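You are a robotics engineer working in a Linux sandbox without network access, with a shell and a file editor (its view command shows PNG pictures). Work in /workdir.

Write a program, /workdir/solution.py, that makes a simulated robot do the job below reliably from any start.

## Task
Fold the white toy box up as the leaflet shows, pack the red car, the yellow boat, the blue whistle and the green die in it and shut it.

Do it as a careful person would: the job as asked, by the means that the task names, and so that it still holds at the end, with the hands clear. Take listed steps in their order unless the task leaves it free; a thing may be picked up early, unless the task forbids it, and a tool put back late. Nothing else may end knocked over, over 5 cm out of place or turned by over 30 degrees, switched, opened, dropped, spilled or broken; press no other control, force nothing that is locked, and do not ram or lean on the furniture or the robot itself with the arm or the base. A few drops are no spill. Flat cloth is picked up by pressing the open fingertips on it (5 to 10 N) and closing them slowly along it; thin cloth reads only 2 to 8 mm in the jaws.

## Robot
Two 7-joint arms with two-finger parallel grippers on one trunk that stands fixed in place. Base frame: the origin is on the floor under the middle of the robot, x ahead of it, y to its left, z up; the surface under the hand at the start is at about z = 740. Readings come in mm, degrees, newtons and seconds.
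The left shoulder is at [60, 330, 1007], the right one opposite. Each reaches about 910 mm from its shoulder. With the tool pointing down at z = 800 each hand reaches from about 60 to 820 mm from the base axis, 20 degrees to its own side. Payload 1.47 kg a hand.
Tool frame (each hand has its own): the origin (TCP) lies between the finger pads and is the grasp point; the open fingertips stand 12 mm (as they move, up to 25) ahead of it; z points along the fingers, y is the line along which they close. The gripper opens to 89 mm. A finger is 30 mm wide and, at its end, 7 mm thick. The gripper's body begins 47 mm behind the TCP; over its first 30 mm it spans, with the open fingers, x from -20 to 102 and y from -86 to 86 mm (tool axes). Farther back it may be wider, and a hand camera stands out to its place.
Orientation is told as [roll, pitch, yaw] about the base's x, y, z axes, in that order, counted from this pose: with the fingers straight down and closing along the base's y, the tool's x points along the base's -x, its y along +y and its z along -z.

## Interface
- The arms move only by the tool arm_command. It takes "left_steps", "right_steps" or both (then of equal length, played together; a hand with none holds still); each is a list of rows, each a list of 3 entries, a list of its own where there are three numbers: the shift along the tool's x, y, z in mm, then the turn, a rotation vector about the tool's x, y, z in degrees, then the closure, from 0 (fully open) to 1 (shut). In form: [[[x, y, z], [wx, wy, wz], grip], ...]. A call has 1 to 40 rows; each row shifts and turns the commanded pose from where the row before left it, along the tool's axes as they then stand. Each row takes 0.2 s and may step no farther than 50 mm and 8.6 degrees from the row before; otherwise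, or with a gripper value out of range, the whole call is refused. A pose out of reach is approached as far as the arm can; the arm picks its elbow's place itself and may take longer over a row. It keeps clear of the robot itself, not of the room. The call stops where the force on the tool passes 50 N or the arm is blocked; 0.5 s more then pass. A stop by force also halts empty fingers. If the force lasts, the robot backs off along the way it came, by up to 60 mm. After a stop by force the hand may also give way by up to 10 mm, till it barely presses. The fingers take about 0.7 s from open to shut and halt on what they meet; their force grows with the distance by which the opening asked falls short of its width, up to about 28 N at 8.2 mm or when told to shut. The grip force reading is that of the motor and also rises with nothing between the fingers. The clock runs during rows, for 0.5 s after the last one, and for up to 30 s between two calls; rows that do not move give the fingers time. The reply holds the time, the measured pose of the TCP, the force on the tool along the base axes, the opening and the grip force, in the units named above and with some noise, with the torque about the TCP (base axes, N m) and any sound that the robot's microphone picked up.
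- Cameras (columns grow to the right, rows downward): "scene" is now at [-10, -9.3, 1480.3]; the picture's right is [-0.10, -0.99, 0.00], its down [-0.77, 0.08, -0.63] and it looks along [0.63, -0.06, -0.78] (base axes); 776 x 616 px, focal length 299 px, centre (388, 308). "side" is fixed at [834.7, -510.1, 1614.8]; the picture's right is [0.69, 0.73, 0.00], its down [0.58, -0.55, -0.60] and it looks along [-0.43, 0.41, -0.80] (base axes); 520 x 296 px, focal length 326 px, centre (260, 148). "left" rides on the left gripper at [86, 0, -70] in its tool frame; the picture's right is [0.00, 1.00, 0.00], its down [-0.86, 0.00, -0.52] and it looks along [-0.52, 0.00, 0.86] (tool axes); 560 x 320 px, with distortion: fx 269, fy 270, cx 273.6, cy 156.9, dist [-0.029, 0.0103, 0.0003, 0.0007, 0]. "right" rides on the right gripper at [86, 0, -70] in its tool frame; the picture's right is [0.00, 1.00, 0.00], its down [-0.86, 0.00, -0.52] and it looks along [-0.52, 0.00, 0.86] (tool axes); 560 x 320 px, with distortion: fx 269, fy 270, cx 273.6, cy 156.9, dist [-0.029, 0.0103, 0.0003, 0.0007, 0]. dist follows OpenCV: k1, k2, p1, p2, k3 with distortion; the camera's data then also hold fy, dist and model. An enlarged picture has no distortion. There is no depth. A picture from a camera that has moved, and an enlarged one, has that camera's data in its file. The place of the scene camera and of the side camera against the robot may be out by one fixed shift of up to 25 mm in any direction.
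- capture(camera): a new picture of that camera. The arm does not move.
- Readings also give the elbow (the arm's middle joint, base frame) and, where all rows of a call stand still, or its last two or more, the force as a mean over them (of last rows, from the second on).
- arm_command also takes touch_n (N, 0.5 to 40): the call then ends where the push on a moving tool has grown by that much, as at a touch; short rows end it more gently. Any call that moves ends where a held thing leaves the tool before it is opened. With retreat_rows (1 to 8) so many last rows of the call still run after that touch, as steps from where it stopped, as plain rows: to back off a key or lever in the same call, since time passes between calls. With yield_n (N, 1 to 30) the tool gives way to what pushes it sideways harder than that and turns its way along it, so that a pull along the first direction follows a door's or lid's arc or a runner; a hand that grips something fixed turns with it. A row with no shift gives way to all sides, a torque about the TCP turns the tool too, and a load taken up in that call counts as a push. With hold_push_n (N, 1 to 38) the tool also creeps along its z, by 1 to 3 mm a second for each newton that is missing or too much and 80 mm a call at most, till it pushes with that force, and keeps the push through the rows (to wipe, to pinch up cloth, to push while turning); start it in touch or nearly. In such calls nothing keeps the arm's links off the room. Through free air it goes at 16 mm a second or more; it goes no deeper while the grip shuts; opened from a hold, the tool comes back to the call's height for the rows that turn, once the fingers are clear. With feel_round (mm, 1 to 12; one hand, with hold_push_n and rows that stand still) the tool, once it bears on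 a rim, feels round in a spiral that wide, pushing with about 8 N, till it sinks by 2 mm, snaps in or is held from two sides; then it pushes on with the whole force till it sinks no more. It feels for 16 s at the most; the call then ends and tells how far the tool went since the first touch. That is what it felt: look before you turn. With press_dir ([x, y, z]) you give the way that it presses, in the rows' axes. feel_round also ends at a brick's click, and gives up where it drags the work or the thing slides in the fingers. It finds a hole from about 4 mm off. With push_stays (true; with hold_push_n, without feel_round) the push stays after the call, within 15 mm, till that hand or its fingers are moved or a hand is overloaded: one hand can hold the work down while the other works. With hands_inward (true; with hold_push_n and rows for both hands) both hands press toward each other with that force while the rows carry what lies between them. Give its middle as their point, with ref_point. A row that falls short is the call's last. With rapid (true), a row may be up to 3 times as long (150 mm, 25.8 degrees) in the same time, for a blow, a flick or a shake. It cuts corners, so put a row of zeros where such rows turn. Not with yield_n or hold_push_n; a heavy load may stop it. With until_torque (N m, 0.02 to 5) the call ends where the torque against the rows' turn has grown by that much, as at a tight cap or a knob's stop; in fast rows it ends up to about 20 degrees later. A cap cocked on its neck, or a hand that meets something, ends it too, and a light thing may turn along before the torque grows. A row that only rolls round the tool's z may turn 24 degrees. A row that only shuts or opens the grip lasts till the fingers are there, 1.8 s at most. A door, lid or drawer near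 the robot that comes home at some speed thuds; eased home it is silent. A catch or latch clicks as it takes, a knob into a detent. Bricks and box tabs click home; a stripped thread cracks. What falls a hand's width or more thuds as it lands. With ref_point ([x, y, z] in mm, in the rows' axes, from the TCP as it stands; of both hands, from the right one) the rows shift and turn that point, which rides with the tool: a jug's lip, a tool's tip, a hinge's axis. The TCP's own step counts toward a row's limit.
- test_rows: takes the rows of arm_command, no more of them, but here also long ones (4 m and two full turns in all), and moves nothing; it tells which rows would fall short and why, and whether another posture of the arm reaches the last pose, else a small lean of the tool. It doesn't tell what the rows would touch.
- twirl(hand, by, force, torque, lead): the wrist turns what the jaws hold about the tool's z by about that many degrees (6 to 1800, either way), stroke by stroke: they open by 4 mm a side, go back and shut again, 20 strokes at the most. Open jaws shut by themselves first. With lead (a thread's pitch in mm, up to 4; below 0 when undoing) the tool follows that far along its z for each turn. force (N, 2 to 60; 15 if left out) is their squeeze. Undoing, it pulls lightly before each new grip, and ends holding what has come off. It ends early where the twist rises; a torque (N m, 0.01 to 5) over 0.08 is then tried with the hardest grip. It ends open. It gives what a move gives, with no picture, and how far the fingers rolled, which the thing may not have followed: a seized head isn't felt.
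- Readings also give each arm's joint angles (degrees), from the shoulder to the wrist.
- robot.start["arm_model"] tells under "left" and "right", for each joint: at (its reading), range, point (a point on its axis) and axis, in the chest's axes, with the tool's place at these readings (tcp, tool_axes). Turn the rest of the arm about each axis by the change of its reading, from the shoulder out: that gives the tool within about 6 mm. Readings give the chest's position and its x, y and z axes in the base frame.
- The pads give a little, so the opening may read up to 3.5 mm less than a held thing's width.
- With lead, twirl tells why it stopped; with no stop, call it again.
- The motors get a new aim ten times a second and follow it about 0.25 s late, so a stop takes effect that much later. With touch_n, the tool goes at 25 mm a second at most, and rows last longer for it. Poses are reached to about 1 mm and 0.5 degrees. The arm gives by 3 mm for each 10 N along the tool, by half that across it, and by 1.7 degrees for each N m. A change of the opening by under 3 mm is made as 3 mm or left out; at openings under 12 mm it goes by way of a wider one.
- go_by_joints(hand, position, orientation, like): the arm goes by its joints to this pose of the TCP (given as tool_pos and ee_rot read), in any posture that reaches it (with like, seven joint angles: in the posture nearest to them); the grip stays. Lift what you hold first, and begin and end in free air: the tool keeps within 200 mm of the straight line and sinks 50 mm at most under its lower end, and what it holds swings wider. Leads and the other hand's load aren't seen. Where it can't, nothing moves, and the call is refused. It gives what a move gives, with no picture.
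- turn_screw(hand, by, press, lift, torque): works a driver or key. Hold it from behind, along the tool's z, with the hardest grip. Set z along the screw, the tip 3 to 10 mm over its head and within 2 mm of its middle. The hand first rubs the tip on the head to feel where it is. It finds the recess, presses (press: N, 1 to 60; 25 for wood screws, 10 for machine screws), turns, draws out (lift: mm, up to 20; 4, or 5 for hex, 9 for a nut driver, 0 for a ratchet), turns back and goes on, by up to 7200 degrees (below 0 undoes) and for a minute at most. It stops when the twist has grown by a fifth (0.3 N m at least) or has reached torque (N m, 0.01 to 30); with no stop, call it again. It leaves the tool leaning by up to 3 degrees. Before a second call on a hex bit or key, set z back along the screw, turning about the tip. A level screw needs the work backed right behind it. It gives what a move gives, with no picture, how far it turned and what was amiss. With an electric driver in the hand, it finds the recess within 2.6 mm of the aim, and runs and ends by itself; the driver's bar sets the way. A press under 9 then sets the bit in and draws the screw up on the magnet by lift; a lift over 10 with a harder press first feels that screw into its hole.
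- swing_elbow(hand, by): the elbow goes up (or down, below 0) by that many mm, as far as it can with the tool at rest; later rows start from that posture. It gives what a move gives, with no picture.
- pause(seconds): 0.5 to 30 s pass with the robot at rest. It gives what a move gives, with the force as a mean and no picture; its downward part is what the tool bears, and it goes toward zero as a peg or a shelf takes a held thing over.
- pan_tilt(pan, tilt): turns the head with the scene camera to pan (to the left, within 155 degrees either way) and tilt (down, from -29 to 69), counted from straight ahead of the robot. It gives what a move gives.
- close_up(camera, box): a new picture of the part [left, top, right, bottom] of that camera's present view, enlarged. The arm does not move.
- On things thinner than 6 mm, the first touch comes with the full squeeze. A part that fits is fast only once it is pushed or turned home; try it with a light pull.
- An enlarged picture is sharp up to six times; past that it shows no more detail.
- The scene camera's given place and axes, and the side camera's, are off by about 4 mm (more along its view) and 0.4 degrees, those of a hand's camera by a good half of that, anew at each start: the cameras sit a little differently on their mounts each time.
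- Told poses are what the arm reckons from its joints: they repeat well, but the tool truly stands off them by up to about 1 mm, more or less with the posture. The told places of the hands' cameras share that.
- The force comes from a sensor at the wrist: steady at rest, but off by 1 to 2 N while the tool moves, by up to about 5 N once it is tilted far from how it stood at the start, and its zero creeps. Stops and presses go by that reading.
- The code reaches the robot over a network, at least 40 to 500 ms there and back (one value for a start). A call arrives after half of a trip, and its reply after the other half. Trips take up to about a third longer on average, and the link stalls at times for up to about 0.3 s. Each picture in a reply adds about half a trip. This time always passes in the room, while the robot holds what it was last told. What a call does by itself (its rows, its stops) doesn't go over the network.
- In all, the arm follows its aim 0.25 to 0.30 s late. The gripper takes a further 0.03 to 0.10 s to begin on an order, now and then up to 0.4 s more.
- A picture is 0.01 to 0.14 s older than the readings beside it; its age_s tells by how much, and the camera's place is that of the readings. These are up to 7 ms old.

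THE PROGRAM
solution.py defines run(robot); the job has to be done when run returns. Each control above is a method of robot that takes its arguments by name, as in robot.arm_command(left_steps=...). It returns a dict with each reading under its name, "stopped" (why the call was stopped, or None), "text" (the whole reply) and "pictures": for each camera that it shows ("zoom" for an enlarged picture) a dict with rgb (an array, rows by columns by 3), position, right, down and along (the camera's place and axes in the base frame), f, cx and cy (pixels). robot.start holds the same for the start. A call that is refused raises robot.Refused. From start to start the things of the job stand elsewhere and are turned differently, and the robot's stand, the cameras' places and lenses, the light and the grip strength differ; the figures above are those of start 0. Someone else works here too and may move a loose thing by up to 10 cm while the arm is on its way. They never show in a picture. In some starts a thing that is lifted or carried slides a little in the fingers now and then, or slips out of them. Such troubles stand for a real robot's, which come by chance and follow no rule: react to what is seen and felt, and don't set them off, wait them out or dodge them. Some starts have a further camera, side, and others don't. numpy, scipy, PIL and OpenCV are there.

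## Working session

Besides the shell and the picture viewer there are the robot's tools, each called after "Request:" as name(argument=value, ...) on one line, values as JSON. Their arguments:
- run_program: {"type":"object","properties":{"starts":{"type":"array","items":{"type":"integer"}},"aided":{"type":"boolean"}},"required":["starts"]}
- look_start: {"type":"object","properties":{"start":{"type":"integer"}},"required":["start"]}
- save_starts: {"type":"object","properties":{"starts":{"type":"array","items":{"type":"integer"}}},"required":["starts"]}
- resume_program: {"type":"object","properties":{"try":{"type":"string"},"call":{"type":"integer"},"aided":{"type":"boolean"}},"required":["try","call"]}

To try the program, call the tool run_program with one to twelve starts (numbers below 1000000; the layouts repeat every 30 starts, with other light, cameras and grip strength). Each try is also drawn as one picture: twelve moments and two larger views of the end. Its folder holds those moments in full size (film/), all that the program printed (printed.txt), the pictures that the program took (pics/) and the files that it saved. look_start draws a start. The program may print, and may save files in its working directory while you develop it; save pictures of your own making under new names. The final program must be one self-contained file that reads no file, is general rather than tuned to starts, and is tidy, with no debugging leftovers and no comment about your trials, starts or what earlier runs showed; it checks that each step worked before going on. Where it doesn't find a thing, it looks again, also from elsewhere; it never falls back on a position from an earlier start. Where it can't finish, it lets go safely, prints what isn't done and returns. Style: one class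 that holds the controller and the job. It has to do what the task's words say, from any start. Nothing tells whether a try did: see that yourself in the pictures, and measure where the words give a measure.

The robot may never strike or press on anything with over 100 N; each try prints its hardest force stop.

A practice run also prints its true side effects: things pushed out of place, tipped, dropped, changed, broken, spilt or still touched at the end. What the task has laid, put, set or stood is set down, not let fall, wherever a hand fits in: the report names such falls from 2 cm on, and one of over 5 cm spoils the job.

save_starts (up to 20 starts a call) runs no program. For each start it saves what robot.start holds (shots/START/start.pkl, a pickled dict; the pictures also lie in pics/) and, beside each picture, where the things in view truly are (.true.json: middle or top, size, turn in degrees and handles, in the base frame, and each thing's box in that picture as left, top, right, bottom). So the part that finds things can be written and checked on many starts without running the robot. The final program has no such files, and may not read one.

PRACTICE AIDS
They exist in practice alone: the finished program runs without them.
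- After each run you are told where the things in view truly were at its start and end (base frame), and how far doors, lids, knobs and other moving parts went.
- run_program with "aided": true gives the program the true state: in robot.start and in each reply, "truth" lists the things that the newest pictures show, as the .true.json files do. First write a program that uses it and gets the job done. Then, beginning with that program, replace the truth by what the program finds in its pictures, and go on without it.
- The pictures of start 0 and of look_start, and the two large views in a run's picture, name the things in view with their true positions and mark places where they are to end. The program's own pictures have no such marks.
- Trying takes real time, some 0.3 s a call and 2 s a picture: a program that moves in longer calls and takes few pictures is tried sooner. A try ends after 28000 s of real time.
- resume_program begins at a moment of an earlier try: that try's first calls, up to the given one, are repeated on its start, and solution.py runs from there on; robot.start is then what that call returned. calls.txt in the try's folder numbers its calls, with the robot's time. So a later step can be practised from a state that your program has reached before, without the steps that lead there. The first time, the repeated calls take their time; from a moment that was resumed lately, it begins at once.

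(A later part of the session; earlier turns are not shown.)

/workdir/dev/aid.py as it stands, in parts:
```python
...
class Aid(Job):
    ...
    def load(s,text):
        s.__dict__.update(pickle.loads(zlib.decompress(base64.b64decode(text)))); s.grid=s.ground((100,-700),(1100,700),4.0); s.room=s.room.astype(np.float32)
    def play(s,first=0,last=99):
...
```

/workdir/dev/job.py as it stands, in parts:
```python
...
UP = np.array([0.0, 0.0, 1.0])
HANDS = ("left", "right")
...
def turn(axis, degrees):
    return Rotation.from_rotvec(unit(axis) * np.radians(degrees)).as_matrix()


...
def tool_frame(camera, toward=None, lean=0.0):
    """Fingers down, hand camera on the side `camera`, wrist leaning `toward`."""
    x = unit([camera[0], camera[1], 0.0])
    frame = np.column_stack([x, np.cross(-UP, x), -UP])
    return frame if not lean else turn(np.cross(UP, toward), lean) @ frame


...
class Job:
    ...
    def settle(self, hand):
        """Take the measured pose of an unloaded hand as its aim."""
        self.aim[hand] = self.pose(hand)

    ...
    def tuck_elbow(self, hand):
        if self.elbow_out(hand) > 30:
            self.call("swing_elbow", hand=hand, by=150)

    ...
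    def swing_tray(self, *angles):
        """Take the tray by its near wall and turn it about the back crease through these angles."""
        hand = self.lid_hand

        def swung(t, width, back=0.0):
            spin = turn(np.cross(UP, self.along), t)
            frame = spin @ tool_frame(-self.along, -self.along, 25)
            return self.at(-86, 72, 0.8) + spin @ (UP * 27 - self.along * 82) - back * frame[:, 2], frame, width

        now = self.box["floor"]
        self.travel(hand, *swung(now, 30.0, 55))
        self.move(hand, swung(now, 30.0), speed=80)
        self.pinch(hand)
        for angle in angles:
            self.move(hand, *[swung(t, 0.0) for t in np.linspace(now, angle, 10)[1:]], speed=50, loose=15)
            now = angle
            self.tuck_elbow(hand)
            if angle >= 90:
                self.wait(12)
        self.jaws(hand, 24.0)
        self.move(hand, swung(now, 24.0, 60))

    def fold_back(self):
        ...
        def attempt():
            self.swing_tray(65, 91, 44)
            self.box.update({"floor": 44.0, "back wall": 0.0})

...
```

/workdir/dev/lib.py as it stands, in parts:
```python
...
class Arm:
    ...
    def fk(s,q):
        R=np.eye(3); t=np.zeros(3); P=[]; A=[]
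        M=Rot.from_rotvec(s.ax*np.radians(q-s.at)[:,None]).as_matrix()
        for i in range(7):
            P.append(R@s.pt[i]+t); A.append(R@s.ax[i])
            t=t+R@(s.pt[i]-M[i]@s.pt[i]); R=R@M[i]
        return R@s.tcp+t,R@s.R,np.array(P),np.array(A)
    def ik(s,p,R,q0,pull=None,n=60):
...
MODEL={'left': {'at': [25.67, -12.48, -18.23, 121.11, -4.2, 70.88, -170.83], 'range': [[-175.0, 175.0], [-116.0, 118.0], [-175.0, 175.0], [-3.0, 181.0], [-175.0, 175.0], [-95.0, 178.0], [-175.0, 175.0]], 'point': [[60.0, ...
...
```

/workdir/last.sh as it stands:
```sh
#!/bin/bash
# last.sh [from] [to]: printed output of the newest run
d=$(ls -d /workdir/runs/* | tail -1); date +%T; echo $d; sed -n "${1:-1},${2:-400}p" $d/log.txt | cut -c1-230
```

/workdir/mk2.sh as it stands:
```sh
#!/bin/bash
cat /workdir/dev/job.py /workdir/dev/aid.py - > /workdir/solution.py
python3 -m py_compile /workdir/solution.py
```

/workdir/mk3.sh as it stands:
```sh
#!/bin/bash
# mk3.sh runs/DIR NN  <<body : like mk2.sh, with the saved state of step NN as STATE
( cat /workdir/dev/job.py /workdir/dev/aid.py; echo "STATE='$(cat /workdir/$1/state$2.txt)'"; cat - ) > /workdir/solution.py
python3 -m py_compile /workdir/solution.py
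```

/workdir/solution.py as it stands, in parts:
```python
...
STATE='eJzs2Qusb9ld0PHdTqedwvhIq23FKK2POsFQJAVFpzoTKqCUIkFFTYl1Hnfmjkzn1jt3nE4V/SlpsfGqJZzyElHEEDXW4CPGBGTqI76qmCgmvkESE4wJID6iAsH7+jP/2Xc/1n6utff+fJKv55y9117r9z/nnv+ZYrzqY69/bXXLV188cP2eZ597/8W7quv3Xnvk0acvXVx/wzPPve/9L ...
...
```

```bash
cd /workdir && ./last.sh | cut -c1-130 | sed 's/fw=.* fbe=..//'
```

```text
13:14:52
/workdir/runs/057_start4
STEP 6 at call 0: fold up the back wall and lid
1 452s close_up L[0 0 0] R[0 0 0] top=89 fw=90 in=90 Ls=92 box[481 -50 741] 0/0  [('3.63 times; it has an f, cx and cy of it', '')
  SEE 1 scene 0.95 [482.  -50.4  90.1] err[ 1.  -0.4  0.1] 
2 459s l[-86.5 -33.7  79.8] w28.3 e172 L[-1  0  1] R[0 0 0] Lbe=88 Rs=89 Rbe=90   
3 460s l[-85.9 -10.1  29.3] w28.3 e179 L[-1  1  0] R[0 0 0]    
4 462s l[-85.7 -10.3  29.5] w2.0 e178 L[-1  1  0] R[0 0 0]  box[482 -50 742] 0/1  
5 466s l[-86.2  61.4  87.8] w2.0 e328 L[ 2 -1  0] R[0 0 0] Lw=1 bw=64 Rbe=89 box[482  -9 807] 1/64  
6 468s l[-86.3 100.   84. ] w2.0 e430 L[ 3 -2  1] R[0 0 0] lid=1 Lbe=90 bw=89 box[482  22 814] 1/91  
7 470s swing_elbow l[-85.7 100.2  84.2] w2.0 e361 L[ 4 -2  1] R[0 0 0]  box[482  23 814] 1/91  [('left hand out of reach, approach
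8 482s pause L[ 4 -2  0] R[0 0 0]    
9 485s l[-86.   30.4  79.1] w2.0 e298 L[ 2 -1  0] R[0 0 0] lid=-0 Lbe=88 bw=44 box[482 -31 792] 1/44  
10 486s l[-86.1  31.2  78.8] w24.1 e298 L[ 1 -1  0] R[0 0 0] bw=40 box[482 -34 787] 1/40  
11 487s l[-86.3  50.4 136.2] w24.1 e294 L[ 1 -1  0] R[-1  0  0]    
12 488s l[-86.2  50.8 215.2] w24.1 e291 L[1 0 0] R[0 0 0]    
13 491s go_by_joints l[-81.9 363.8 276.3] w24.1 e331 L[1 0 0] R[0 0 0]    
  SEE 14 scene 0.94 [483.3 -51.   91. ]  tilt=40 
STEP 7 at call 14: fold the lid's flap
  SEE 15 scene 0.94 [483.2 -51.1  91. ]  tilt=40 
16 501s r[  0.3 163.4   6.7] w0.0 e225 L[1 0 0] R[-1  0  0]    
17 503s r[ -0.1 163.    1.7] w0.0 e227 L[1 0 0] R[-7 -5 34]    
  SEE 18 scene 0.90 [483.2 -51.   91. ]  tilt=40 
19 508s l[ -0.6 325.4   2.1] w0.0 e333 L[1 0 0] R[-7 -5 34]    
20 510s l[ -0.9 325.2   0.2] w0.0 e333 L[-1 -2  4] R[-7 -5 34]    
21 512s l[ -0.3 321.3   0.3] w0.0 e331 L[-1 11  7] R[-7 -5 34]    
22 513s l[ -0.3 321.2   0.4] w0.0 e331 L[ 2 12  0] R[-7 -5 34]    
23 514s l[ -0.4 320.9   2.5] w0.0 e331 L[ 2 11  0] R[-7 -5 34] flap=3   
24 515s l[ -0.4 319.6  11.3] w0.0 e330 L[ 2 11  0] R[-7 -5 34] flap=14   
25 517s l[ -0.3 315.9  21. ] w0.0 e329 L[ 1 10  3] R[-7 -5 34] flap=28   
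26 518s l[ -0.3 309.4  30.9] w0.0 e327 L[0 9 5] R[-7 -5 34] flap=43   
27 521s l[ -0.8 260.2  35.9] w0.0 e318 L[1 1 0] R[-7 -5 34] flap=116   
28 524s l[ -0.8 314.4  26. ] w0.0 e328 L[1 0 0] R[-6 -5 34] flap=60   
29 527s l[ -0.7 250.8  17.8] w0.0 e314 L[1 0 2] R[-6 -5 33] flap=149   
30 536s pause L[2 0 1] R[-6 -4 33]    
31 538s l[ -0.3 323.3  14.8] w0.0 e329 L[1 0 0] R[-6 -4 33] flap=89   
32 540s l[ -0.5 322.7 206.7] w0.0 e318 L[1 0 0] R[-6 -4 33]    
33 544s go_by_joints l[-76.5 366.1 275.8] w0.0 e333 L[1 0 0] R[-6 -4 33]  box[483 -34 787] 1/40  
34 545s r[  0.2 163.8  21.5] w0.0 e227 L[1 0 0] R[-1  0  0]  box[482 -35 787] 1/39  
35 547s r[ -0.8 163.4 206.4] w0.0 e260 L[1 0 0] R[-1  0 -1]    
36 549s go_by_joints r[ -88.  -261.1  275.5] w0.0 e334 L[1 0 0] R[-1  0  0]    
  SEE 37 scene 0.94 [483.4 -51.4  90.9]  tilt=40 
STEP 8 at call 37: fold the near wing
  SEE 38 scene 0.94 [483.5 -51.5  90.9]  tilt=40 
39 556s r[ 43.5 168.1   6.4] w0.0 e218 L[1 0 0] R[-1  0  0]    
40 558s r[ 42.9 167.8   1.9] w0.0 e220 L[1 0 0] R[-6 -5 34] Rbe=86 box[482 -34 787] 1/39  
  SEE 41 scene 0.91 [483.6 -51.4  90.9]  tilt=40 
42 562s l[-147.1  211.     2.9] w0.0 e303 L[1 0 0] R[-6 -4 33]    
43 563s l[-146.5  212.1   -0.3] w0.0 e303 L[1 0 0] R[-6 -4 34]    
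44 564s l[-147.1  212.2   -1.2] w0.0 e302 L[1 0 0] R[-6 -4 34]  box[483 -34 787] 1/39  
45 565s l[-147.4  211.9   -2.1] w0.0 e302 L[1 0 0] R[-6 -4 34]    
46 568s l[-142.   212.9   -3.7] w0.0 e302 L[-11   1   4] R[-5 -4 33] Lw=-0   
47 568s l[-141.9  213.    -3.4] w0.0 e302 L[-10  -1   0] R[-5 -4 33]    
48 569s l[-141.6  213.2   -0.6] w0.0 e302 L[-9  0  0] R[-5 -4 33] Lw=4   
49 571s l[-140.1  213.4    8.3] w0.0 e304 L[-11   0   0] R[-4 -3 32] Lw=15   
50 572s l[-135.9  213.4   18.4] w0.0 e305 L[-8  1  3] R[-4 -3 32] Lw=30   
51 574s l[-127.9  212.8   28.5] w0.0 e306 L[-4  2  2] R[-4 -3 32] Lw=47   
52 576s l[-75.  212.2  41.6] w0.0 e306 L[1 1 2] R[-5 -3 33] Lw=116   
53 577s l[-131.4  211.7   30.1] w0.0 e307 L[1 1 0] R[-4 -3 32] Lw=44   
54 580s l[-65.6 213.3  19.5] w0.0 e305 L[0 0 2] R[-5 -3 32] Lw=151   
55 589s pause L[0 1 2] R[-4 -3 32]    
56 591s l[-138.3  213.2   15.7] w0.0 e305 L[0 0 1] R[-4 -2 31] Lw=89   
57 593s l[-139.   212.6  206.9] w0.0 e334 L[1 1 0] R[-4 -3 32]    
58 595s go_by_joints l[-77.8 365.3 276.6] w0.0 e333 L[1 0 0] R[-4 -3 32]    
59 597s r[ 43.1 167.5  20.8] w0.0 e221 L[1 0 0] R[-1  0  0] bw=38 box[482 -35 786] 1/39  
60 599s r[ 42.8 167.6 208.5] w0.0 e247 L[1 0 0] R[-1  0  0]    
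61 601s go_by_joints r[ -87.4 -261.   276.2] w0.0 e331 L[1 0 0] R[-1  0  0]    
  SEE 62 scene 0.94 [483.7 -51.3  90.6]  tilt=39 
STEP 9 at call 62: fold the far wing
  SEE 63 scene 0.94 [483.6 -51.3  90.6]  tilt=39 
64 608s r[-46.4 169.4   8.3] w0.0 e227 L[1 0 0] R[-2  0  0]    
65 610s r[-46.5 168.    1.8] w0.0 e228 L[1 0 0] R[-5 -3 30] bw=40 box[482 -34 788] 1/40  
66 611s r[-46.5 168.1   1.7] w0.0 e229 L[1 0 0] R[-5 -5 35]  box[482 -33 788] 1/41  
  SEE 67 scene 0.93 [483.5 -51.1  90.6]  tilt=41 
68 616s l[147.3 212.7   3.4] w0.0 e282 L[1 0 0] R[-5 -5 36]    
69 617s l[146.4 212.5   0.2] w0.0 e282 L[1 0 2] R[-5 -4 35]    
70 620s l[141.8 213.4   2.1] w0.0 e283 L[11  0  0] R[-6 -5 36] Rw=3   
71 620s l[141.5 213.4   4.5] w0.0 e283 L[12  0  0] R[-6 -5 35] Rw=6   
72 622s l[139.8 213.6  13.2] w0.0 e284 L[11  0  0] R[-5 -5 35] Rw=17   
73 624s l[135.7 213.5  22.5] w0.0 e285 L[9 0 2] R[-5 -5 36] Rw=30   
74 625s l[129.7 213.6  31.1] w0.0 e286 L[8 1 3] R[-5 -4 35] Rw=44   
75 627s l[ 81.  213.1  36. ] w0.0 e290 L[2 0 0] R[-5 -4 35] Rw=116   
76 628s l[136.8 213.3  25.2] w0.0 e285 L[1 0 0] R[-5 -4 35] Rw=57   
77 631s l[ 69.7 213.5  19.6] w0.0 e290 L[1 1 2] R[-5 -4 35] Rw=148   
78 640s pause L[2 1 2] R[-5 -4 35]    
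79 642s l[142.6 213.6  15.5] w0.0 e285 L[1 0 0] R[-5 -4 35] Rw=87   
80 645s l[142.4 214.1 208.6] w0.0 e295 L[0 0 0] R[-5 -4 35]    
81 647s go_by_joints l[-78.5 365.  277. ] w0.0 e333 L[1 0 0] R[-5 -3 35]  box[483 -33 788] 1/41  
82 649s r[-46.5 168.9  22.5] w0.0 e231 L[1 0 0] R[-1  0  0]  box[482 -34 787] 1/40  
83 651s r[-46.6 168.2 209.7] w0.0 e270 L[1 0 0] R[-1  0  0]    
84 653s go_by_joints r[ -86.4 -260.7  276.6] w0.0 e332 L[1 0 0] R[-1  0  0]    
  SEE 85 scene 0.94 [483.5 -51.2  90.6]  tilt=40  fw_=87
STEP 10 at call 85: stand the box on its floor
  SEE 86 scene 0.94 [483.5 -51.2  90.6]  tilt=40  fw_=87
87 664s l[-87.9  40.8 126.9] w30.8 e293 L[2 0 0] R[-1  0  0]    
88 665s l[-88.3  26.2  74.5] w30.8 e270 L[2 0 0] R[-1  0  0]    
89 667s l[-88.3  26.3  74.7] w2.0 e271 L[2 0 0] R[-1  0  0] Ls=90 box[481 -33 787] 1/40  
90 669s l[-87.7  -9.8  28.2] w2.0 e149 L[0 1 1] R[-1  0  0] bw=36 box[482 -50 741] 1/0  
91 670s l[-88.1  -9.9  27.8] w24.1 e149 L[0 1 0] R[-1  0  0]  box[481 -50 741] 1/0  
92 672s l[-88.  -34.9  82.5] w24.1 e146 L[0 1 0] R[-1  0  0]    
93 673s l[-88.3 -34.4 221.4] w24.1 e159 L[0 1 0] R[-1  0  0]    
94 675s go_by_joints l[-79.7 365.7 275.5] w24.1 e331 L[ 1  0 -1] R[-1  0  0]    
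  SEE 95 scene 0.95 [482.2 -50.7  90.7] err[ 1.2 -0.7 -0.3] fw=89 top=89 in=90 bw=35 flap=89 ns=92 nfe=90 nbe=88 nw=91 fs=90 ffe=9
END at call 95
ANGLES Rs=89.2 Ls=90.3 fw=89.5 top=88.7 in=90.5 bw=35.6 lid=-0.6 flap=88.6 Lw=89.2 Rw=86.6 Lbe=88.1 Rbe=86.2
```

```bash
cd /workdir && cat > /tmp/el.py <<'EOF'
import sys; sys.path.insert(0,'dev')
from lib import Arm,MODEL,Rot,np
from job import tool_frame,turn,UP,unit
def path(arm,q,poses):
    out=[]
    for p,R in poses:
        p0,R0,_,_=arm.fk(q); rv=Rot.from_matrix(R@R0.T).as_rotvec()
        for s in np.linspace(0,1,25)[1:]:
            q,e=arm.ik(p0+(p-p0)*s,Rot.from_rotvec(rv*s).as_matrix()@R0,q,n=10)
        out.append((arm.fk(q)[2][3][1].round(),round(e),q.round()))
    return out
for hand,sg in (('left',1),('right',-1)):
  arm=Arm(MODEL[hand]); along=np.array([0,sg,0.])
  for X in (380,480,580):
    for cam,lean,b0 in((-1,25,-10),(1,45,-10),(1,40,-10)):
        c=np.array([X,-50*sg,740.])
        q,e=arm.ik(np.array([400,313*sg,1040.]),tool_frame([1,0]),[0,0,0,100,0,75,0])
        def sw(t,back=0):
            spin=turn(np.cross(UP,along),t); F=spin@tool_frame(cam*along,-along,lean)
            return c+[-86,0,0]+72*along+spin@(UP*29-along*(72-b0))-(back+23)*F[:,2],F
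        o=path(arm,q,[sw(0,100),sw(0),sw(30),sw(65),sw(91),sw(44)])
        print(hand,X,cam,lean,[(int(a),e) for a,e,_ in o],o[1][2],o[4][2])
EOF
python3 /tmp/el.py
```

```text
left 380 -1 25 [(179, 0), (186, 0), (281, 0), (314, 0), (316, 0), (296, 0)] [ 37.  34.  32. 105. -28.  72.  -7.] [   6.   -2.   10.  165.   98.   63. -161.]
left 380 1 45 [(69, 0), (116, 0), (242, 0), (315, 0), (336, 0), (281, 0)] [ 51.  52.  26.  79. -30. 100. 173.] [ 27. -15.   6. 164.  90.  38.  45.]
left 380 1 40 [(102, 3), (132, 0), (254, 0), (318, 0), (331, 0), (287, 0)] [ 48.  47.  26.  86. -29.  93. 173.] [ 24. -13.   5. 165.  94.  44.  37.]
left 480 -1 25 [(162, 0), (178, 0), (280, 0), (338, 0), (460, 0), (303, 0)] [ 35.  42.  27.  91. -31.  77. -17.] [ -60.   35.   73.  148.   74.   34. -152.]
left 480 1 45 [(68, 17), (98, 0), (218, 0), (294, 0), (308, 0), (261, 0)] [ 55.  59.  11.  62. -28. 102. 158.] [  6.   1.  17. 147.  79.  42.  46.]
left 480 1 40 [(63, 4), (89, 123), (91, 263), (94, 402), (321, 851), (323, 736)] [ 69. 112.  16.  -1. -48. 139. 129.] [ 173.  116.   24.   -1. -109.  111.  111.]
left 580 -1 25 [(126, 0), (161, 0), (277, 0), (422, 0), (552, 0), (320, 0)] [ 35.  53.  22.  69. -33.  83. -27.] [ -62.   69.   72.  135.    7.   19. -102.]
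left 580 1 45 [(78, 42), (93, 9), (196, 174), (235, 326), (223, 331), (230, 262)] [ 58.  86. -30.  15.   0. 115. 136.] [ 23. 116.  15.  -1.  56. 146. 148.]
left 580 1 40 [(81, 32), (93, 0), (151, 197), (152, 310), (131, 314), (140, 246)] [ 54.  85.  -3.  12. -22. 114. 139.] [ 43. 116.  49.  -1.  15. 166. 110.]
right 380 -1 25 [(-179, 0), (-186, 0), (-281, 0), (-314, 0), (-316, 0), (-296, 0)] [ 37.  34.  32. 105. -28.  72.  -7.] [   6.   -2.   10.  165.   98.   63. -161.]
right 380 1 45 [(-69, 0), (-116, 0), (-242, 0), (-315, 0), (-336, 0), (-281, 0)] [ 51.  52.  26.  79. -30. 100. 173.] [ 27. -15.   6. 164.  90.  38.  45.]
right 380 1 40 [(-102, 3), (-132, 0), (-254, 0), (-318, 0), (-331, 0), (-287, 0)] [ 48.  47.  26.  86. -29.  93. 173.] [ 24. -13.   6. 165.  94.  44.  37.]
right 480 -1 25 [(-162, 0), (-178, 0), (-280, 0), (-338, 0), (-460, 0), (-303, 0)] [ 35.  42.  27.  91. -31.  77. -17.] [ -60.   35.   73.  148.   74.   34. -152.]
right 480 1 45 [(-67, 17), (-98, 0), (-218, 0), (-294, 0), (-308, 0), (-261, 0)] [ 55.  59.  10.  61. -28. 102. 158.] [  6.   1.  17. 147.  79.  42.  46.]
right 480 1 40 [(-63, 4), (-89, 123), (-91, 262), (-94, 401), (-320, 853), (-322, 736)] [ 69. 112.  16.  -1. -48. 139. 129.] [ 173.  116.   22.   -1. -110.  112.  113.]
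right 580 -1 25 [(-126, 0), (-161, 0), (-277, 0), (-422, 0), (-552, 0), (-320, 0)] [ 35.  53.  22.  69. -33.  83. -27.] [ -62.   69.   72.  135.    7.   19. -102.]
right 580 1 45 [(-77, 42), (-93, 9), (-197, 174), (-236, 326), (-224, 331), (-231, 262)] [ 58.  86. -30.  15.   0. 115. 136.] [ 23. 116.  15.  -1.  56. 145. 148.]
right 580 1 40 [(-81, 32), (-93, 0), (-151, 197), (-152, 310), (-131, 315), (-140, 246)] [ 54.  85.  -3.  12. -22. 114. 139.] [ 43. 116.  49.  -1.  15. 166. 110.]
```

```bash
cd /workdir && sed -i "s/for hand,sg in (('left',1),('right',-1)):/for hand,sg in (('left',-1),):/; s/for X in (380,480,580)/for X in (380,480,560,610)/; s/((-1,25,-10),(1,45,-10),(1,40,-10))/((1,45,-10),(1,45,20),(1,35,-10),(-1,25,-10))/; s/np.array(\[400,313\*sg,1040.\])/np.array([400,313,1040.])/" /tmp/el.py && python3 /tmp/el.py
```

```text
left 380 1 45 [(495, 0), (507, 0), (345, 0), (216, 0), (96, 0), (307, 0)] [ 117.  -50.  -92.  169.   44.  -11. -118.] [ 80.  44. -16.  81.  -7.  98. -25.]
left 380 1 45 [(494, 0), (490, 0), (312, 0), (173, 0), (72, 0), (269, 0)] [ 127.  -54.  -94.  165.   47.  -17. -118.] [ 93.  52. -36.  82.   6.  95. -33.]
left 380 1 35 [(459, 0), (424, 0), (323, 0), (178, 0), (68, 0), (275, 0)] [ 122.  -31.  -81.  164.   65.   -3. -120.] [ 80.  55. -17.  67.  -9. 111. -26.]
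left 380 -1 25 [(322, 0), (297, 0), (288, 0), (184, 1), (63, 0), (263, 0)] [ 12.  -5.  35. 159.  75.  20.  68.] [ 62.  70.  23.  45. -37. 133. 166.]
left 480 1 45 [(360, 0), (248, 0), (271, 0), (153, 0), (64, 0), (238, 0)] [  63.   14.  -41.  145.   91.   49. -145.] [ 82.  59. -38.  64.   4. 102. -42.]
left 480 1 45 [(345, 0), (240, 0), (238, 0), (128, 0), (57, 0), (202, 0)] [  63.   15.  -36.  143.   94.   47. -143.] [ 83.  63. -41.  64.   7.  99. -43.]
left 480 1 35 [(359, 0), (267, 0), (263, 0), (140, 0), (59, 0), (223, 0)] [  54.    9.  -25.  145.   79.   34. -131.] [ 72.  71. -27.  41.  -7. 118. -39.]
left 480 -1 25 [(312, 0), (294, 0), (271, 0), (155, 0), (65, 16), (194, 216)] [  9.   8.  26. 146.  54.  21.  74.] [ 69.  87. -32.  16.  -7. 134. 136.]
left 560 1 45 [(300, 0), (250, 0), (233, 0), (135, 0), (82, 0), (203, 0)] [  38.   22.  -21.  131.   83.   50. -140.] [ 62.  78. -33.  23.   1. 117. -46.]
left 560 1 45 [(294, 0), (243, 0), (214, 0), (119, 0), (78, 0), (181, 0)] [  39.   23.  -18.  129.   84.   47. -138.] [ 64.  78. -35.  29.   3. 112. -45.]
left 560 1 35 [(308, 0), (259, 0), (228, 0), (121, 0), (82, 20), (231, 251)] [  34.   18.  -12.  131.   70.   38. -126.] [ 62.  84. -37.  16.  -1. 124. -48.]
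left 560 -1 25 [(311, 0), (294, 0), (244, 0), (127, 0), (80, 38), (228, 201)] [  8.  18.  20. 132.  41.  26.  80.] [ 64.  88. -43.  15.  -1. 129. 128.]
left 610 1 45 [(293, 0), (256, 0), (220, 0), (127, 0), (84, 17), (189, 0)] [  28.   27.  -13.  121.   77.   50. -135.] [ 62.  73. -33.  35.  -1. 108. -49.]
left 610 1 45 [(287, 0), (249, 0), (204, 0), (115, 0), (98, 17), (233, 263)] [  29.   28.  -11.  119.   78.   48. -133.] [ 57.  84. -32.  16.   0. 115. -48.]
left 610 1 35 [(297, 0), (262, 0), (214, 0), (115, 0), (77, 35), (155, 0)] [  26.   25.   -6.  121.   64.   40. -122.] [ 65.  78. -39.  32.  -1. 114. -52.]
left 610 -1 25 [(309, 0), (291, 0), (228, 0), (113, 0), (88, 52), (233, 177)] [  9.  24.  16. 122.  35.  29.  82.] [ 62.  88. -45.  16.  -1. 124. 125.]
```

```bash
cd /workdir && sed -i "s/for hand,sg in (('left',-1),):/for hand,sg in (('left',1),):/; s/((1,45,-10),(1,45,20),(1,35,-10),(-1,25,-10))/((1,30,-28),(1,20,-35),(1,25,-30))/; s/for X in (380,480,560,610)/for X in (330,380,480,560,610)/" /tmp/el.py && python3 /tmp/el.py
```

```text
left 330 1 30 [(142, 11), (148, 1), (273, 0), (379, 0), (401, 0), (317, 0)] [ 55.  35.  19. 100. -20.  77. 173.] [ 50. -24. -24. 175.  97.  43.  29.]
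left 330 1 20 [(193, 12), (180, 1), (288, 0), (372, 0), (353, 0), (325, 0)] [ 47.  29.  25. 110. -20.  64. 173.] [ 33. -13. -17. 175.  98.  63.  18.]
left 330 1 25 [(169, 12), (165, 1), (282, 0), (376, 0), (374, 0), (322, 0)] [ 51.  32.  22. 105. -20.  71. 173.] [ 41. -18. -21. 175.  98.  54.  23.]
left 380 1 30 [(143, 6), (156, 1), (270, 0), (324, 0), (328, 0), (295, 0)] [ 43.  41.  29.  94. -28.  81. 173.] [ 16. -11.   4. 166.  95.  56.  29.]
left 380 1 20 [(194, 5), (188, 1), (283, 0), (315, 0), (319, 0), (295, 0)] [ 36.  35.  34. 104. -28.  68. 173.] [  1.  -4.  11. 166.  96.  69.  19.]
left 380 1 25 [(170, 6), (173, 1), (278, 0), (321, 0), (322, 0), (296, 0)] [ 39.  37.  31. 100. -28.  75. 173.] [  9.  -8.   7. 166.  96.  63.  24.]
left 480 1 30 [(122, 0), (160, 0), (288, 0), (438, 0), (579, 0), (327, 0)] [ 34.  52.  36.  78. -39.  89. 168.] [-74.  66.  77. 155. -16.  10. 100.]
left 480 1 20 [(176, 0), (190, 0), (302, 0), (478, 0), (602, 0), (350, 0)] [ 29.  44.  36.  90. -35.  75. 167.] [-78.  77.  73. 155. -13.  13.  89.]
left 480 1 25 [(152, 0), (177, 0), (296, 0), (458, 0), (592, 0), (337, 0)] [ 31.  48.  36.  85. -38.  82. 167.] [-76.  72.  75. 155. -15.  11.  94.]
left 560 1 30 [(91, 10), (128, 0), (249, 0), (345, 0), (467, 0), (288, 0)] [ 44.  58.  16.  60. -30.  90. 153.] [-55.  40.  71. 136.  52.  29.  51.]
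left 560 1 20 [(147, 0), (171, 0), (291, 0), (457, 0), (578, 0), (340, 0)] [ 32.  51.  28.  74. -34.  79. 156.] [-68.  76.  75. 139.  -2.  19.  83.]
left 560 1 25 [(115, 0), (157, 0), (284, 0), (439, 0), (569, 0), (330, 0)] [ 35.  55.  28.  67. -37.  86. 157.] [-67.  72.  75. 140.  -5.  18.  88.]
left 610 1 30 [(100, 26), (109, 0), (230, 0), (334, 0), (430, 0), (273, 0)] [ 48.  71.   7.  36. -25.  98. 143.] [-42.  37.  57. 125.  55.  37.  51.]
left 610 1 20 [(108, 1), (151, 0), (274, 0), (428, 0), (550, 0), (322, 0)] [ 37.  58.  20.  59. -30.  82. 149.] [-60.  71.  74. 128.  13.  25.  73.]
left 610 1 25 [(107, 14), (126, 0), (240, 0), (346, 0), (445, 0), (281, 0)] [ 45.  62.   8.  51. -23.  88. 145.] [-44.  41.  58. 124.  57.  39.  46.]
```

```bash
cd /workdir && cat > /tmp/el2.py <<'EOF'
import sys; sys.path.insert(0,'dev')
from lib import Arm,MODEL,Rot,np
from job import tool_frame,turn,UP,unit
def go(arm,q,p,R):
    p0,R0,_,_=arm.fk(q); rv=Rot.from_matrix(R@R0.T).as_rotvec()
    for s in np.linspace(0,1,15)[1:]:
        q,e=arm.ik(p0+(p-p0)*s,Rot.from_rotvec(rv*s).as_matrix()@R0,q,n=10)
    return q,e
def tuck(arm,q):
    p,R,P,A=arm.fk(q)
    for _ in range(150):
        c,C,P,A=arm.fk(q); J=np.vstack([np.cross(A,c-P).T,200*A.T]); n=np.linalg.svd(J)[2][-1]
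        cand=[arm.ik(p,R,q+s*n*2,n=6) for s in(-1,1)]
        cand=[(arm.fk(a)[2][3][2],a) for a,e in cand if e<.5]
        if not cand: break
        z,a=max(cand,key=lambda t:t[0])
        if z<=P[3][2]+.01: break
        q=a
    return q
arm=Arm(MODEL['left']); along=np.array([0,1.,0])
for X in (340,380,440,480,560,610):
    for cam,lean,b0 in((-1,25,-10),(1,25,-30)):
        c=np.array([X,-50,740.])
        q,e=arm.ik(np.array([400,313,1040.]),tool_frame([1,0]),[0,0,0,100,0,75,0])
        def sw(t,back=0):
            spin=turn(np.cross(UP,along),t); F=spin@tool_frame(cam*along,-along,lean)
            return c+[-86,0,0]+72*along+spin@(UP*29-along*(72-b0))-(back+23)*F[:,2],F
        o=[]
        for pose in [sw(0,100),sw(0),sw(55),sw(75),sw(91),sw(44)]:
            q,e=go(arm,q,*pose); y=arm.fk(q)[2][3][1]; t=''
            if y>330: q=tuck(arm,q); t='>%d'%arm.fk(q)[2][3][1]
            o.append('%d%s%s'%(y,t,'(e%d)'%e if e>1 else ''))
        print(X,cam,lean,o)
EOF
python3 /tmp/el2.py
```

```text
340 -1 25 ['182', '187', '324', '339>358', '335>329', '311']
340 1 25 ['170(e14)', '167(e1)', '340>353', '398>376', '359>340', '309']
380 -1 25 ['178', '186', '303', '312', '315', '294']
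380 1 25 ['170(e7)', '173(e1)', '306', '320', '319', '294']
440 -1 25 ['170', '182', '290', '299', '335>316', '288']
440 1 25 ['163', '185', '416>310', '338>322', '313', '285']
480 -1 25 ['162', '178', '327', '450>310', '336>312', '278']
480 1 25 ['152', '178', '404>298', '307', '339>315', '279']
560 -1 25 ['137', '166', '367>273', '297', '316', '254']
560 1 25 ['114', '159', '388>274', '297', '314', '253']
610 -1 25 ['100(e4)', '108(e108)', '137(e295)', '126(e312)', '115(e370)', '123(e275)']
610 1 25 ['92(e13)', '98(e30)', '134(e294)', '126(e312)', '115(e370)', '120(e263)']
```

```bash
cd /workdir && sed -i 's/self.swing_tray(65, 91, 44)/self.swing_tray(50, 60, 70, 80, 91, 42)/; s/if self.elbow_out(hand) > 30:/if self.elbow_out(hand) > 20:/; s/for t in np.linspace(now, angle, 10)\[1:\]\], speed=50/for t in np.linspace(now, angle, int(abs(angle - now) \/ 8) + 2)[1:]], speed=50/' dev/job.py && ./mk3.sh runs/057_start4 11 <<'EOF'
def body(j):
    j.load(STATE)
    for h in HANDS: j.settle(h)
    j.play(11)
EOF
```

```text
(no output)
```

Request:
resume_program(try="057_start4", call=327, aided=true)

```text
start 4: the program ran to its end; ended at 890 s after 97 calls; force stops 0; side effects: none; picture: runs/058_start4/film.png
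truly, at the start (base frame, mm): white toy box middle [528.0, -16.0, 741.0], turned -5.0 degrees; red car middle [402.0, 342.0, 749.0], turned -80.0 degrees; white toy box inside top [528.0, -15.0, 742.0], turned -5.0 degrees; yellow boat middle [594.0, -256.0, 750.0], turned -21.0 degrees; blue whistle middle [733.0, -248.0, 748.0], turned 135.0 degrees; green die middle [527.0, 325.0, 750.0], turned -95.0 degrees; white toy box right front ear middle [630.0, -125.0, 741.0], turned to -0.0 degrees (shut 90.0, open 0.0); white toy box inner wall middle [513.0, -170.0, 741.0], turned to -0.0 degrees (shut 90.0, open 0.0); white toy box wall top middle [516.0, -142.0, 741.0], turned to -0.0 degrees (shut 90.0, open 0.0); white toy box front wall middle [519.0, -114.0, 741.0], turned to -0.0 degrees (shut 90.0, open 0.0); white toy box left lid wing middle [443.0, 189.0, 741.0], turned to 0.0 degrees (shut 90.0, open 0.0); white toy box lid flap middle [553.0, 266.0, 741.0], turned to 0.0 degrees (shut 90.0, open 0.0); white toy box lid middle [545.0, 176.0, 741.0], turned to 0.0 degrees (shut 90.0, open 0.0); white toy box right side middle [639.0, -26.0, 741.0], turned to -0.0 degrees (shut 90.0, open 0.0); white toy box left front ear middle [407.0, -104.0, 741.0], turned to -0.0 degrees (shut 90.0, open 0.0); white toy box left back ear middle [425.0, 91.0, 741.0], turned to 0.0 degrees (shut 90.0, open 0.0)
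truly, at the end (base frame, mm): white toy box middle [483.0, -51.0, 741.0], turned 1.0 degrees; white toy box inside top [483.0, -50.0, 742.0], turned 1.0 degrees; yellow boat middle [452.0, -75.0, 752.0], turned 89.0 degrees; blue whistle middle [515.0, -11.0, 750.0], turned 89.0 degrees; green die middle [451.0, -15.0, 752.0], turned 90.0 degrees; white toy box wall top middle [484.0, -121.0, 793.0], turned to 88.5 degrees (shut 90.0, open 0.0); white toy box front wall middle [484.0, -123.0, 767.0], turned to 89.5 degrees (shut 90.0, open 0.0); white toy box lid flap middle [483.0, -115.0, 773.0], turned to 88.2 degrees (shut 90.0, open 0.0); white axle pin middle [503.0, -490.0, 759.0], turned 0.0 degrees; white toy box inner wall middle [483.0, -118.0, 768.0], turned to 90.7 degrees (shut 90.0, open 0.0); white axle pin middle [551.0, -490.0, 759.0], turned 180.0 degrees; yellow felt plug middle [422.0, -545.0, 753.0], turned -90.0 degrees; white toy box lid middle [482.0, -45.0, 794.0], turned to 91.5 degrees (shut 90.0, open 0.0); white toy box left lid wing middle [400.0, -50.0, 774.0], turned to 89.2 degrees (shut 90.0, open 0.0); white toy box left side middle [397.0, -52.0, 767.0], turned to 90.2 degrees (shut 90.0, open 0.0); ball bearing middle [484.0, -560.0, 758.0], turned 0.0 degrees
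truly, parts that move: white toy box right front ear turns from 90 (shut) to 0 (open) degrees: -0 at the start, -0 to 89.6 on the way, 89.6 at the end; white toy box inner wall turns from 90 (shut) to 0 (open) degrees: -0 at the start, -0 to 90.7 on the way, 90.7 at the end; white toy box wall top turns from 90 (shut) to 0 (open) degrees: -0 at the start, -0 to 89.1 on the way, 88.5 at the end; white toy box front wall turns from 90 (shut) to 0 (open) degrees: -0 at the start, -0 to 89.5 on the way, 89.5 at the end; white toy box left lid wing turns from 90 (shut) to 0 (open) degrees: 0 at the start, -0.1 to 150.8 on the way, 89.2 at the end; white toy box lid flap turns from 90 (shut) to 0 (open) degrees: 0 at the start, 0 to 149.4 on the way, 88.2 at the end; white toy box lid turns from 90 (shut) to 0 (open) degrees: 0 at the start, -0.6 to 94.1 on the way, 91.5 at the end; white toy box right side turns from 90 (shut) to 0 (open) degrees: -0 at the start, -0 to 89.6 on the way, 89.6 at the end
END at call 97
ANGLES Rs=89.6 Ls=90.2 fw=89.5 top=88.5 in=90.7 bw=90.3 lid=91.5 flap=88.2 Lw=89.2 Rw=88.0 Lfe=89.6 Rfe=89.6 Lbe=89.8 Rbe=86.2
```

```bash
cd /workdir && ./last.sh | sed 's/fw=.* fbe=..//; s/ L\[[-01 ]*\]//; s/ R\[[-01 ]*\]//' | cut -c1-130 
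```

```text
13:29:54
/workdir/runs/058_start4
STEP 11 at call 0: pack the red car
1 676s capture flap=89 Lw=89 top=89 Rw=87 fw=90 in=90 box[481 -50 741] 1/0  [('taken', '')]
  TOY 2 scene red car misfit 0.14 [400.2 339. ] err[-1.8 -3.  -0.5]
  SEE 3 scene 0.95 [482.2 -50.7  90.7] err[ 1.2 -0.7 -0.3]  fw_=86
  TOY 5 scene red car misfit 0.13 [400.3 339. ] err[-1.7 -3.   1.3]
6 684s l[-78.5 391.2  92.5] w51.6 e352 bw=36 Lbe=88   
  TOY 7 left red car misfit 0.17 [402.5 340.5] err[ 0.5 -1.5 -0.5]
8 685s l[-75.5 393.4  31.1] w51.6 e337    
9 687s l[-75.  393.7   3.4] w51.6 e328    
10 688s l[-75.3 393.7   0.6] w27.9 e328    
11 695s l[ 30.  -25.4  21.4] w27.9 e171 Rs=89 Rbe=86 Ls=90   
12 697s l[ 29.9 -24.7   2.6] w27.9 e168  box[481 -51 741] 1/0 stopped in row 6 (left hand): the force on the tool changed by as mu
13 698s l[ 29.9 -24.7   3.4] w39.3 e168    
14 700s l[ 29.6 -25.3  89.2] w39.3 e188    
15 702s l[ 29.5 -24.5 220.5] w39.3 e205    
16 704s go_by_joints l[-77.6 366.  276.8] w39.3 e331    
18 704s close_up Lfe=90   [('5.98 times; it has an f, cx and cy of it', '')]
  TOY 18 scene red car misfit 0.14 [513.4 -75.4] err[0.4 0.6 0. ]
STEP 12 at call 18: pack the yellow boat
  TOY 20 scene yellow boat misfit 0.37 [ 614.7 -305.3] err[-1.3  2.7 -2. ]
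  SEE 21 scene 0.96 [482.3 -50.8  90.7] err[ 1.3  0.2 -0.3]  fw_=86
  TOY 23 scene yellow boat misfit 0.37 [ 614.7 -305.2] err[-1.3  2.8 -2. ]
24 712s r[ 128.6 -254.4   93.7] w49.7 e317    
  TOY 25 right yellow boat misfit 0.13 [ 619.3 -307. ] err[ 3.3  1.  -2. ]
26 713s r[ 133.7 -257.4   32. ] w49.7 e314    
27 715s r[ 133.8 -258.6    4.1] w49.7 e314    
28 717s r[ 133.7 -258.7    1.9] w25.6 e314    
29 720s r[-32.2 -22.2  23.4] w25.6 e268    
30 723s r[-32.6 -22.2   3.5] w25.6 e259 L[2 0 0]   stopped in row 6 (right hand): the force on the tool changed by as muc 
31 724s r[-32.7 -22.2   4.3] w37.2 e259    
32 726s r[-32.5 -22.6  88.4] w37.2 e282    
33 727s r[-33.5 -23.5 221.1] w37.2 e304    
34 730s go_by_joints r[ -85.6 -261.8  276.8] w37.2 e331    
  TOY 36 scene yellow boat misfit 0.17 [448.5 -74.7] err[-1.5  0.3  1. ]
STEP 13 at call 36: pack the blue whistle
  TOY 38 scene blue whistle misfit 0.17 [ 733.8 -251.4] err[ 0.8 -3.4 26.6]
  SEE 39 scene 0.97 [482.3 -50.8  90.7] err[ 1.3  0.2 -0.3]  fw_=86
  TOY 41 scene blue whistle misfit 0.19 [ 733.7 -251.3] err[ 0.7 -3.3 23.2]
42 736s r[ 249.3 -202.4   94.5] w48.4 e304    
43 736s capture Rfe=90   [('taken', '')]
  TOY 43 right blue whistle misfit 0.08 [ 735.3 -255.3] err[ 2.3 -7.3  0. ]
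44 738s r[ 250.1 -205.8   30.9] w48.4 e297    
45 740s r[ 250.3 -205.9    2.6] w48.4 e296    
46 742s r[ 250.3 -205.9    0.7] w24.1 e296    
47 746s r[31.1 33.6 23.6] w24.1 e213    
48 748s r[31.3 33.9  2.8] w24.1 e207   stopped in row 6 (right hand): the force on the tool changed by as muc 
49 749s r[31.3 33.9  3.5] w36.0 e207    
50 750s r[30.8 33.  88.2] w36.0 e230    
51 752s r[ 30.2  32.6 220.9] w36.0 e253    
52 755s go_by_joints r[ -85.4 -261.7  276. ] w36.0 e332    
  TOY 54 scene blue whistle misfit 0.20 [512.  -12.8] err[-2.  -2.8  1. ]
STEP 14 at call 54: pack the green die
  TOY 56 scene green die misfit 0.07 [523.9 389.3] err[3.9 1.3 0. ]
  SEE 57 scene 0.97 [482.4 -50.8  90.7] err[ 1.4  0.2 -0.3]  fw_=86
  TOY 59 scene green die misfit 0.25 [524.  389.3] err[  4.    1.3 -90. ]
60 761s l[ 47.1 439.9  93.3] w42.4 e339    
  TOY 61 left green die misfit 0.17 [518.2 388.6] err[-1.8  0.6  0. ]
62 763s l[ 41.6 439.   31.1] w42.4 e340    
63 764s l[ 41.6 438.8   3. ] w42.4 e341    
64 766s l[ 41.5 438.8   1.3] w20.0 e341    
65 773s l[-32.7  38.2  22.7] w20.0 e246    
66 776s l[-32.3  38.2   3. ] w20.0 e240   stopped in row 6 (left hand): the force on the tool changed by as much 
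67 777s l[-33.3  38.    3.7] w32.0 e240    
68 778s l[-33.9  38.2  88.2] w32.0 e261    
69 780s l[-33.3  38.2 221.3] w32.0 e278    
70 781s go_by_joints l[-78.2 365.5 276.4] w32.0 e331    
  TOY 72 scene green die misfit 0.12 [453.2 -15.5] err[  3.2  -0.5 -90. ]
STEP 15 at call 72: shut the lid
  SEE 73 scene 0.97 [482.3 -50.8  90.7] err[ 1.3  0.2 -0.3]  fw_=86
74 790s r[ 20.  -78.1  53.4] w0.0 e311    
75 791s r[ 19.7 -78.1  51.1] w0.0 e312 R[-5  0 18]  box[481 -50 741] 1/0  
76 796s l[-19.5 281.7  36.4] w0.0 e327 L[2 0 0] R[-4  0 17]  box[482 -50 741] 1/0  
77 803s l[-21.2 -22.7  71. ] w0.0 e232 L[2 0 1] R[-4  0 17] flap=98 lid=80 Rw=88 bw=90   
78 805s r[ 19.9 -78.2  68.4] w0.0 e312 R[-2  0  0] flap=97   
79 806s r[ 20.3 -78.7 138. ] w0.0 e314 R[-2  0  0]    
80 809s go_by_joints r[ -85.3 -261.8  276.1] w0.0 e329    
81 810s l[-21.3 -24.7  52.2] w0.0 e215 flap=89 lid=91 Lbe=90   
82 811s l[-22.2 -23.9  81. ] w0.0 e222    
83 812s swing_elbow l[-21.8 -24.4  81.6] w0.0 e222    [('left hand out of reach, approached as fa', 'row 1')]
84 816s l[ -1.9 -51.4  70.4] w0.0 e223    
85 818s l[ -1.3 -51.4  48.5] w0.0 e222 L[-1  2  6] lid=92   
86 844s pause L[0 1 5]  box[482 -51 741] 1/0  
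87 846s l[ -1.5 -51.1  71.1] w0.0 e226 lid=90   
88 847s l[ -1.1 -51.5 136.1] w0.0 e232    
89 849s go_by_joints l[-78.  365.4 275.8] w0.0 e330    
  SEE 90 scene 0.98 [483.3 -50.8  91.1] err[1.3 0.2 0.1]  fw_=86
91 857s l[ -1.6 -52.5  71.5] w0.0 e213    
92 859s l[ -0.9 -52.5  48.5] w0.0 e209 L[0 1 3] lid=94   
93 884s pause L[0 0 3]  box[483 -51 741] 1/0  
94 886s l[ -1.  -51.8  72.1] w0.0 e214 flap=88 lid=92   
95 888s l[ -1.4 -52.2 132.7] w0.0 e222    
96 890s go_by_joints l[-76.4 366.6 276.5] w0.0 e332    
  SEE 97 scene 0.97 [483.4 -51.2  90.9] err[ 0.4 -0.2 -0.1]  fw_=86
END at call 97
ANGLES Rs=89.6 Ls=90.2 fw=89.5 top=88.5 in=90.7 bw=90.3 lid=91.5 flap=88.2 Lw=89.2 Rw=88.0 Lfe=89.6 Rfe=89.6 Lbe=89.8 Rbe=86.2
```

View /workdir/runs/058_start4/film.png

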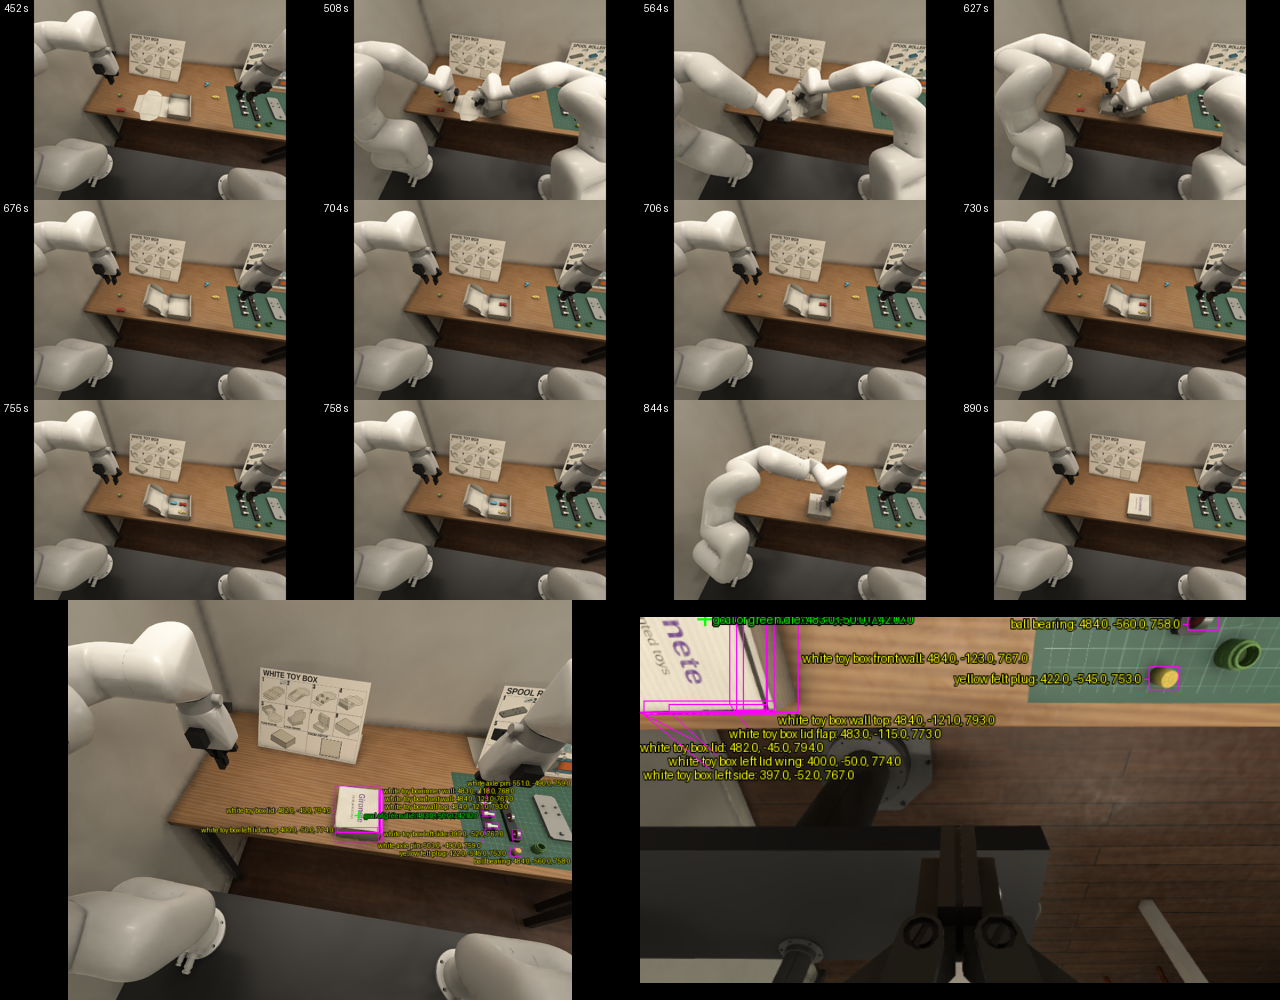

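```bash
cd /workdir && grep -E "SEE (90|97)" runs/058_start4/log.txt
```

```text
  SEE 90 scene 0.98 [483.3 -50.8  91.1] err[1.3 0.2 0.1] fw=90 top=90 in=90 bw=88 lid=90 flap=89 ns=92 nfe=90 nbe=88 nw=92 fs=90 ffe=90 fbe=86 fw_=86
  SEE 97 scene 0.97 [483.4 -51.2  90.9] err[ 0.4 -0.2 -0.1] fw=89 top=90 in=90 bw=88 lid=91 flap=89 ns=92 nfe=90 nbe=88 nw=92 fs=91 ffe=90 fbe=86 fw_=86
```

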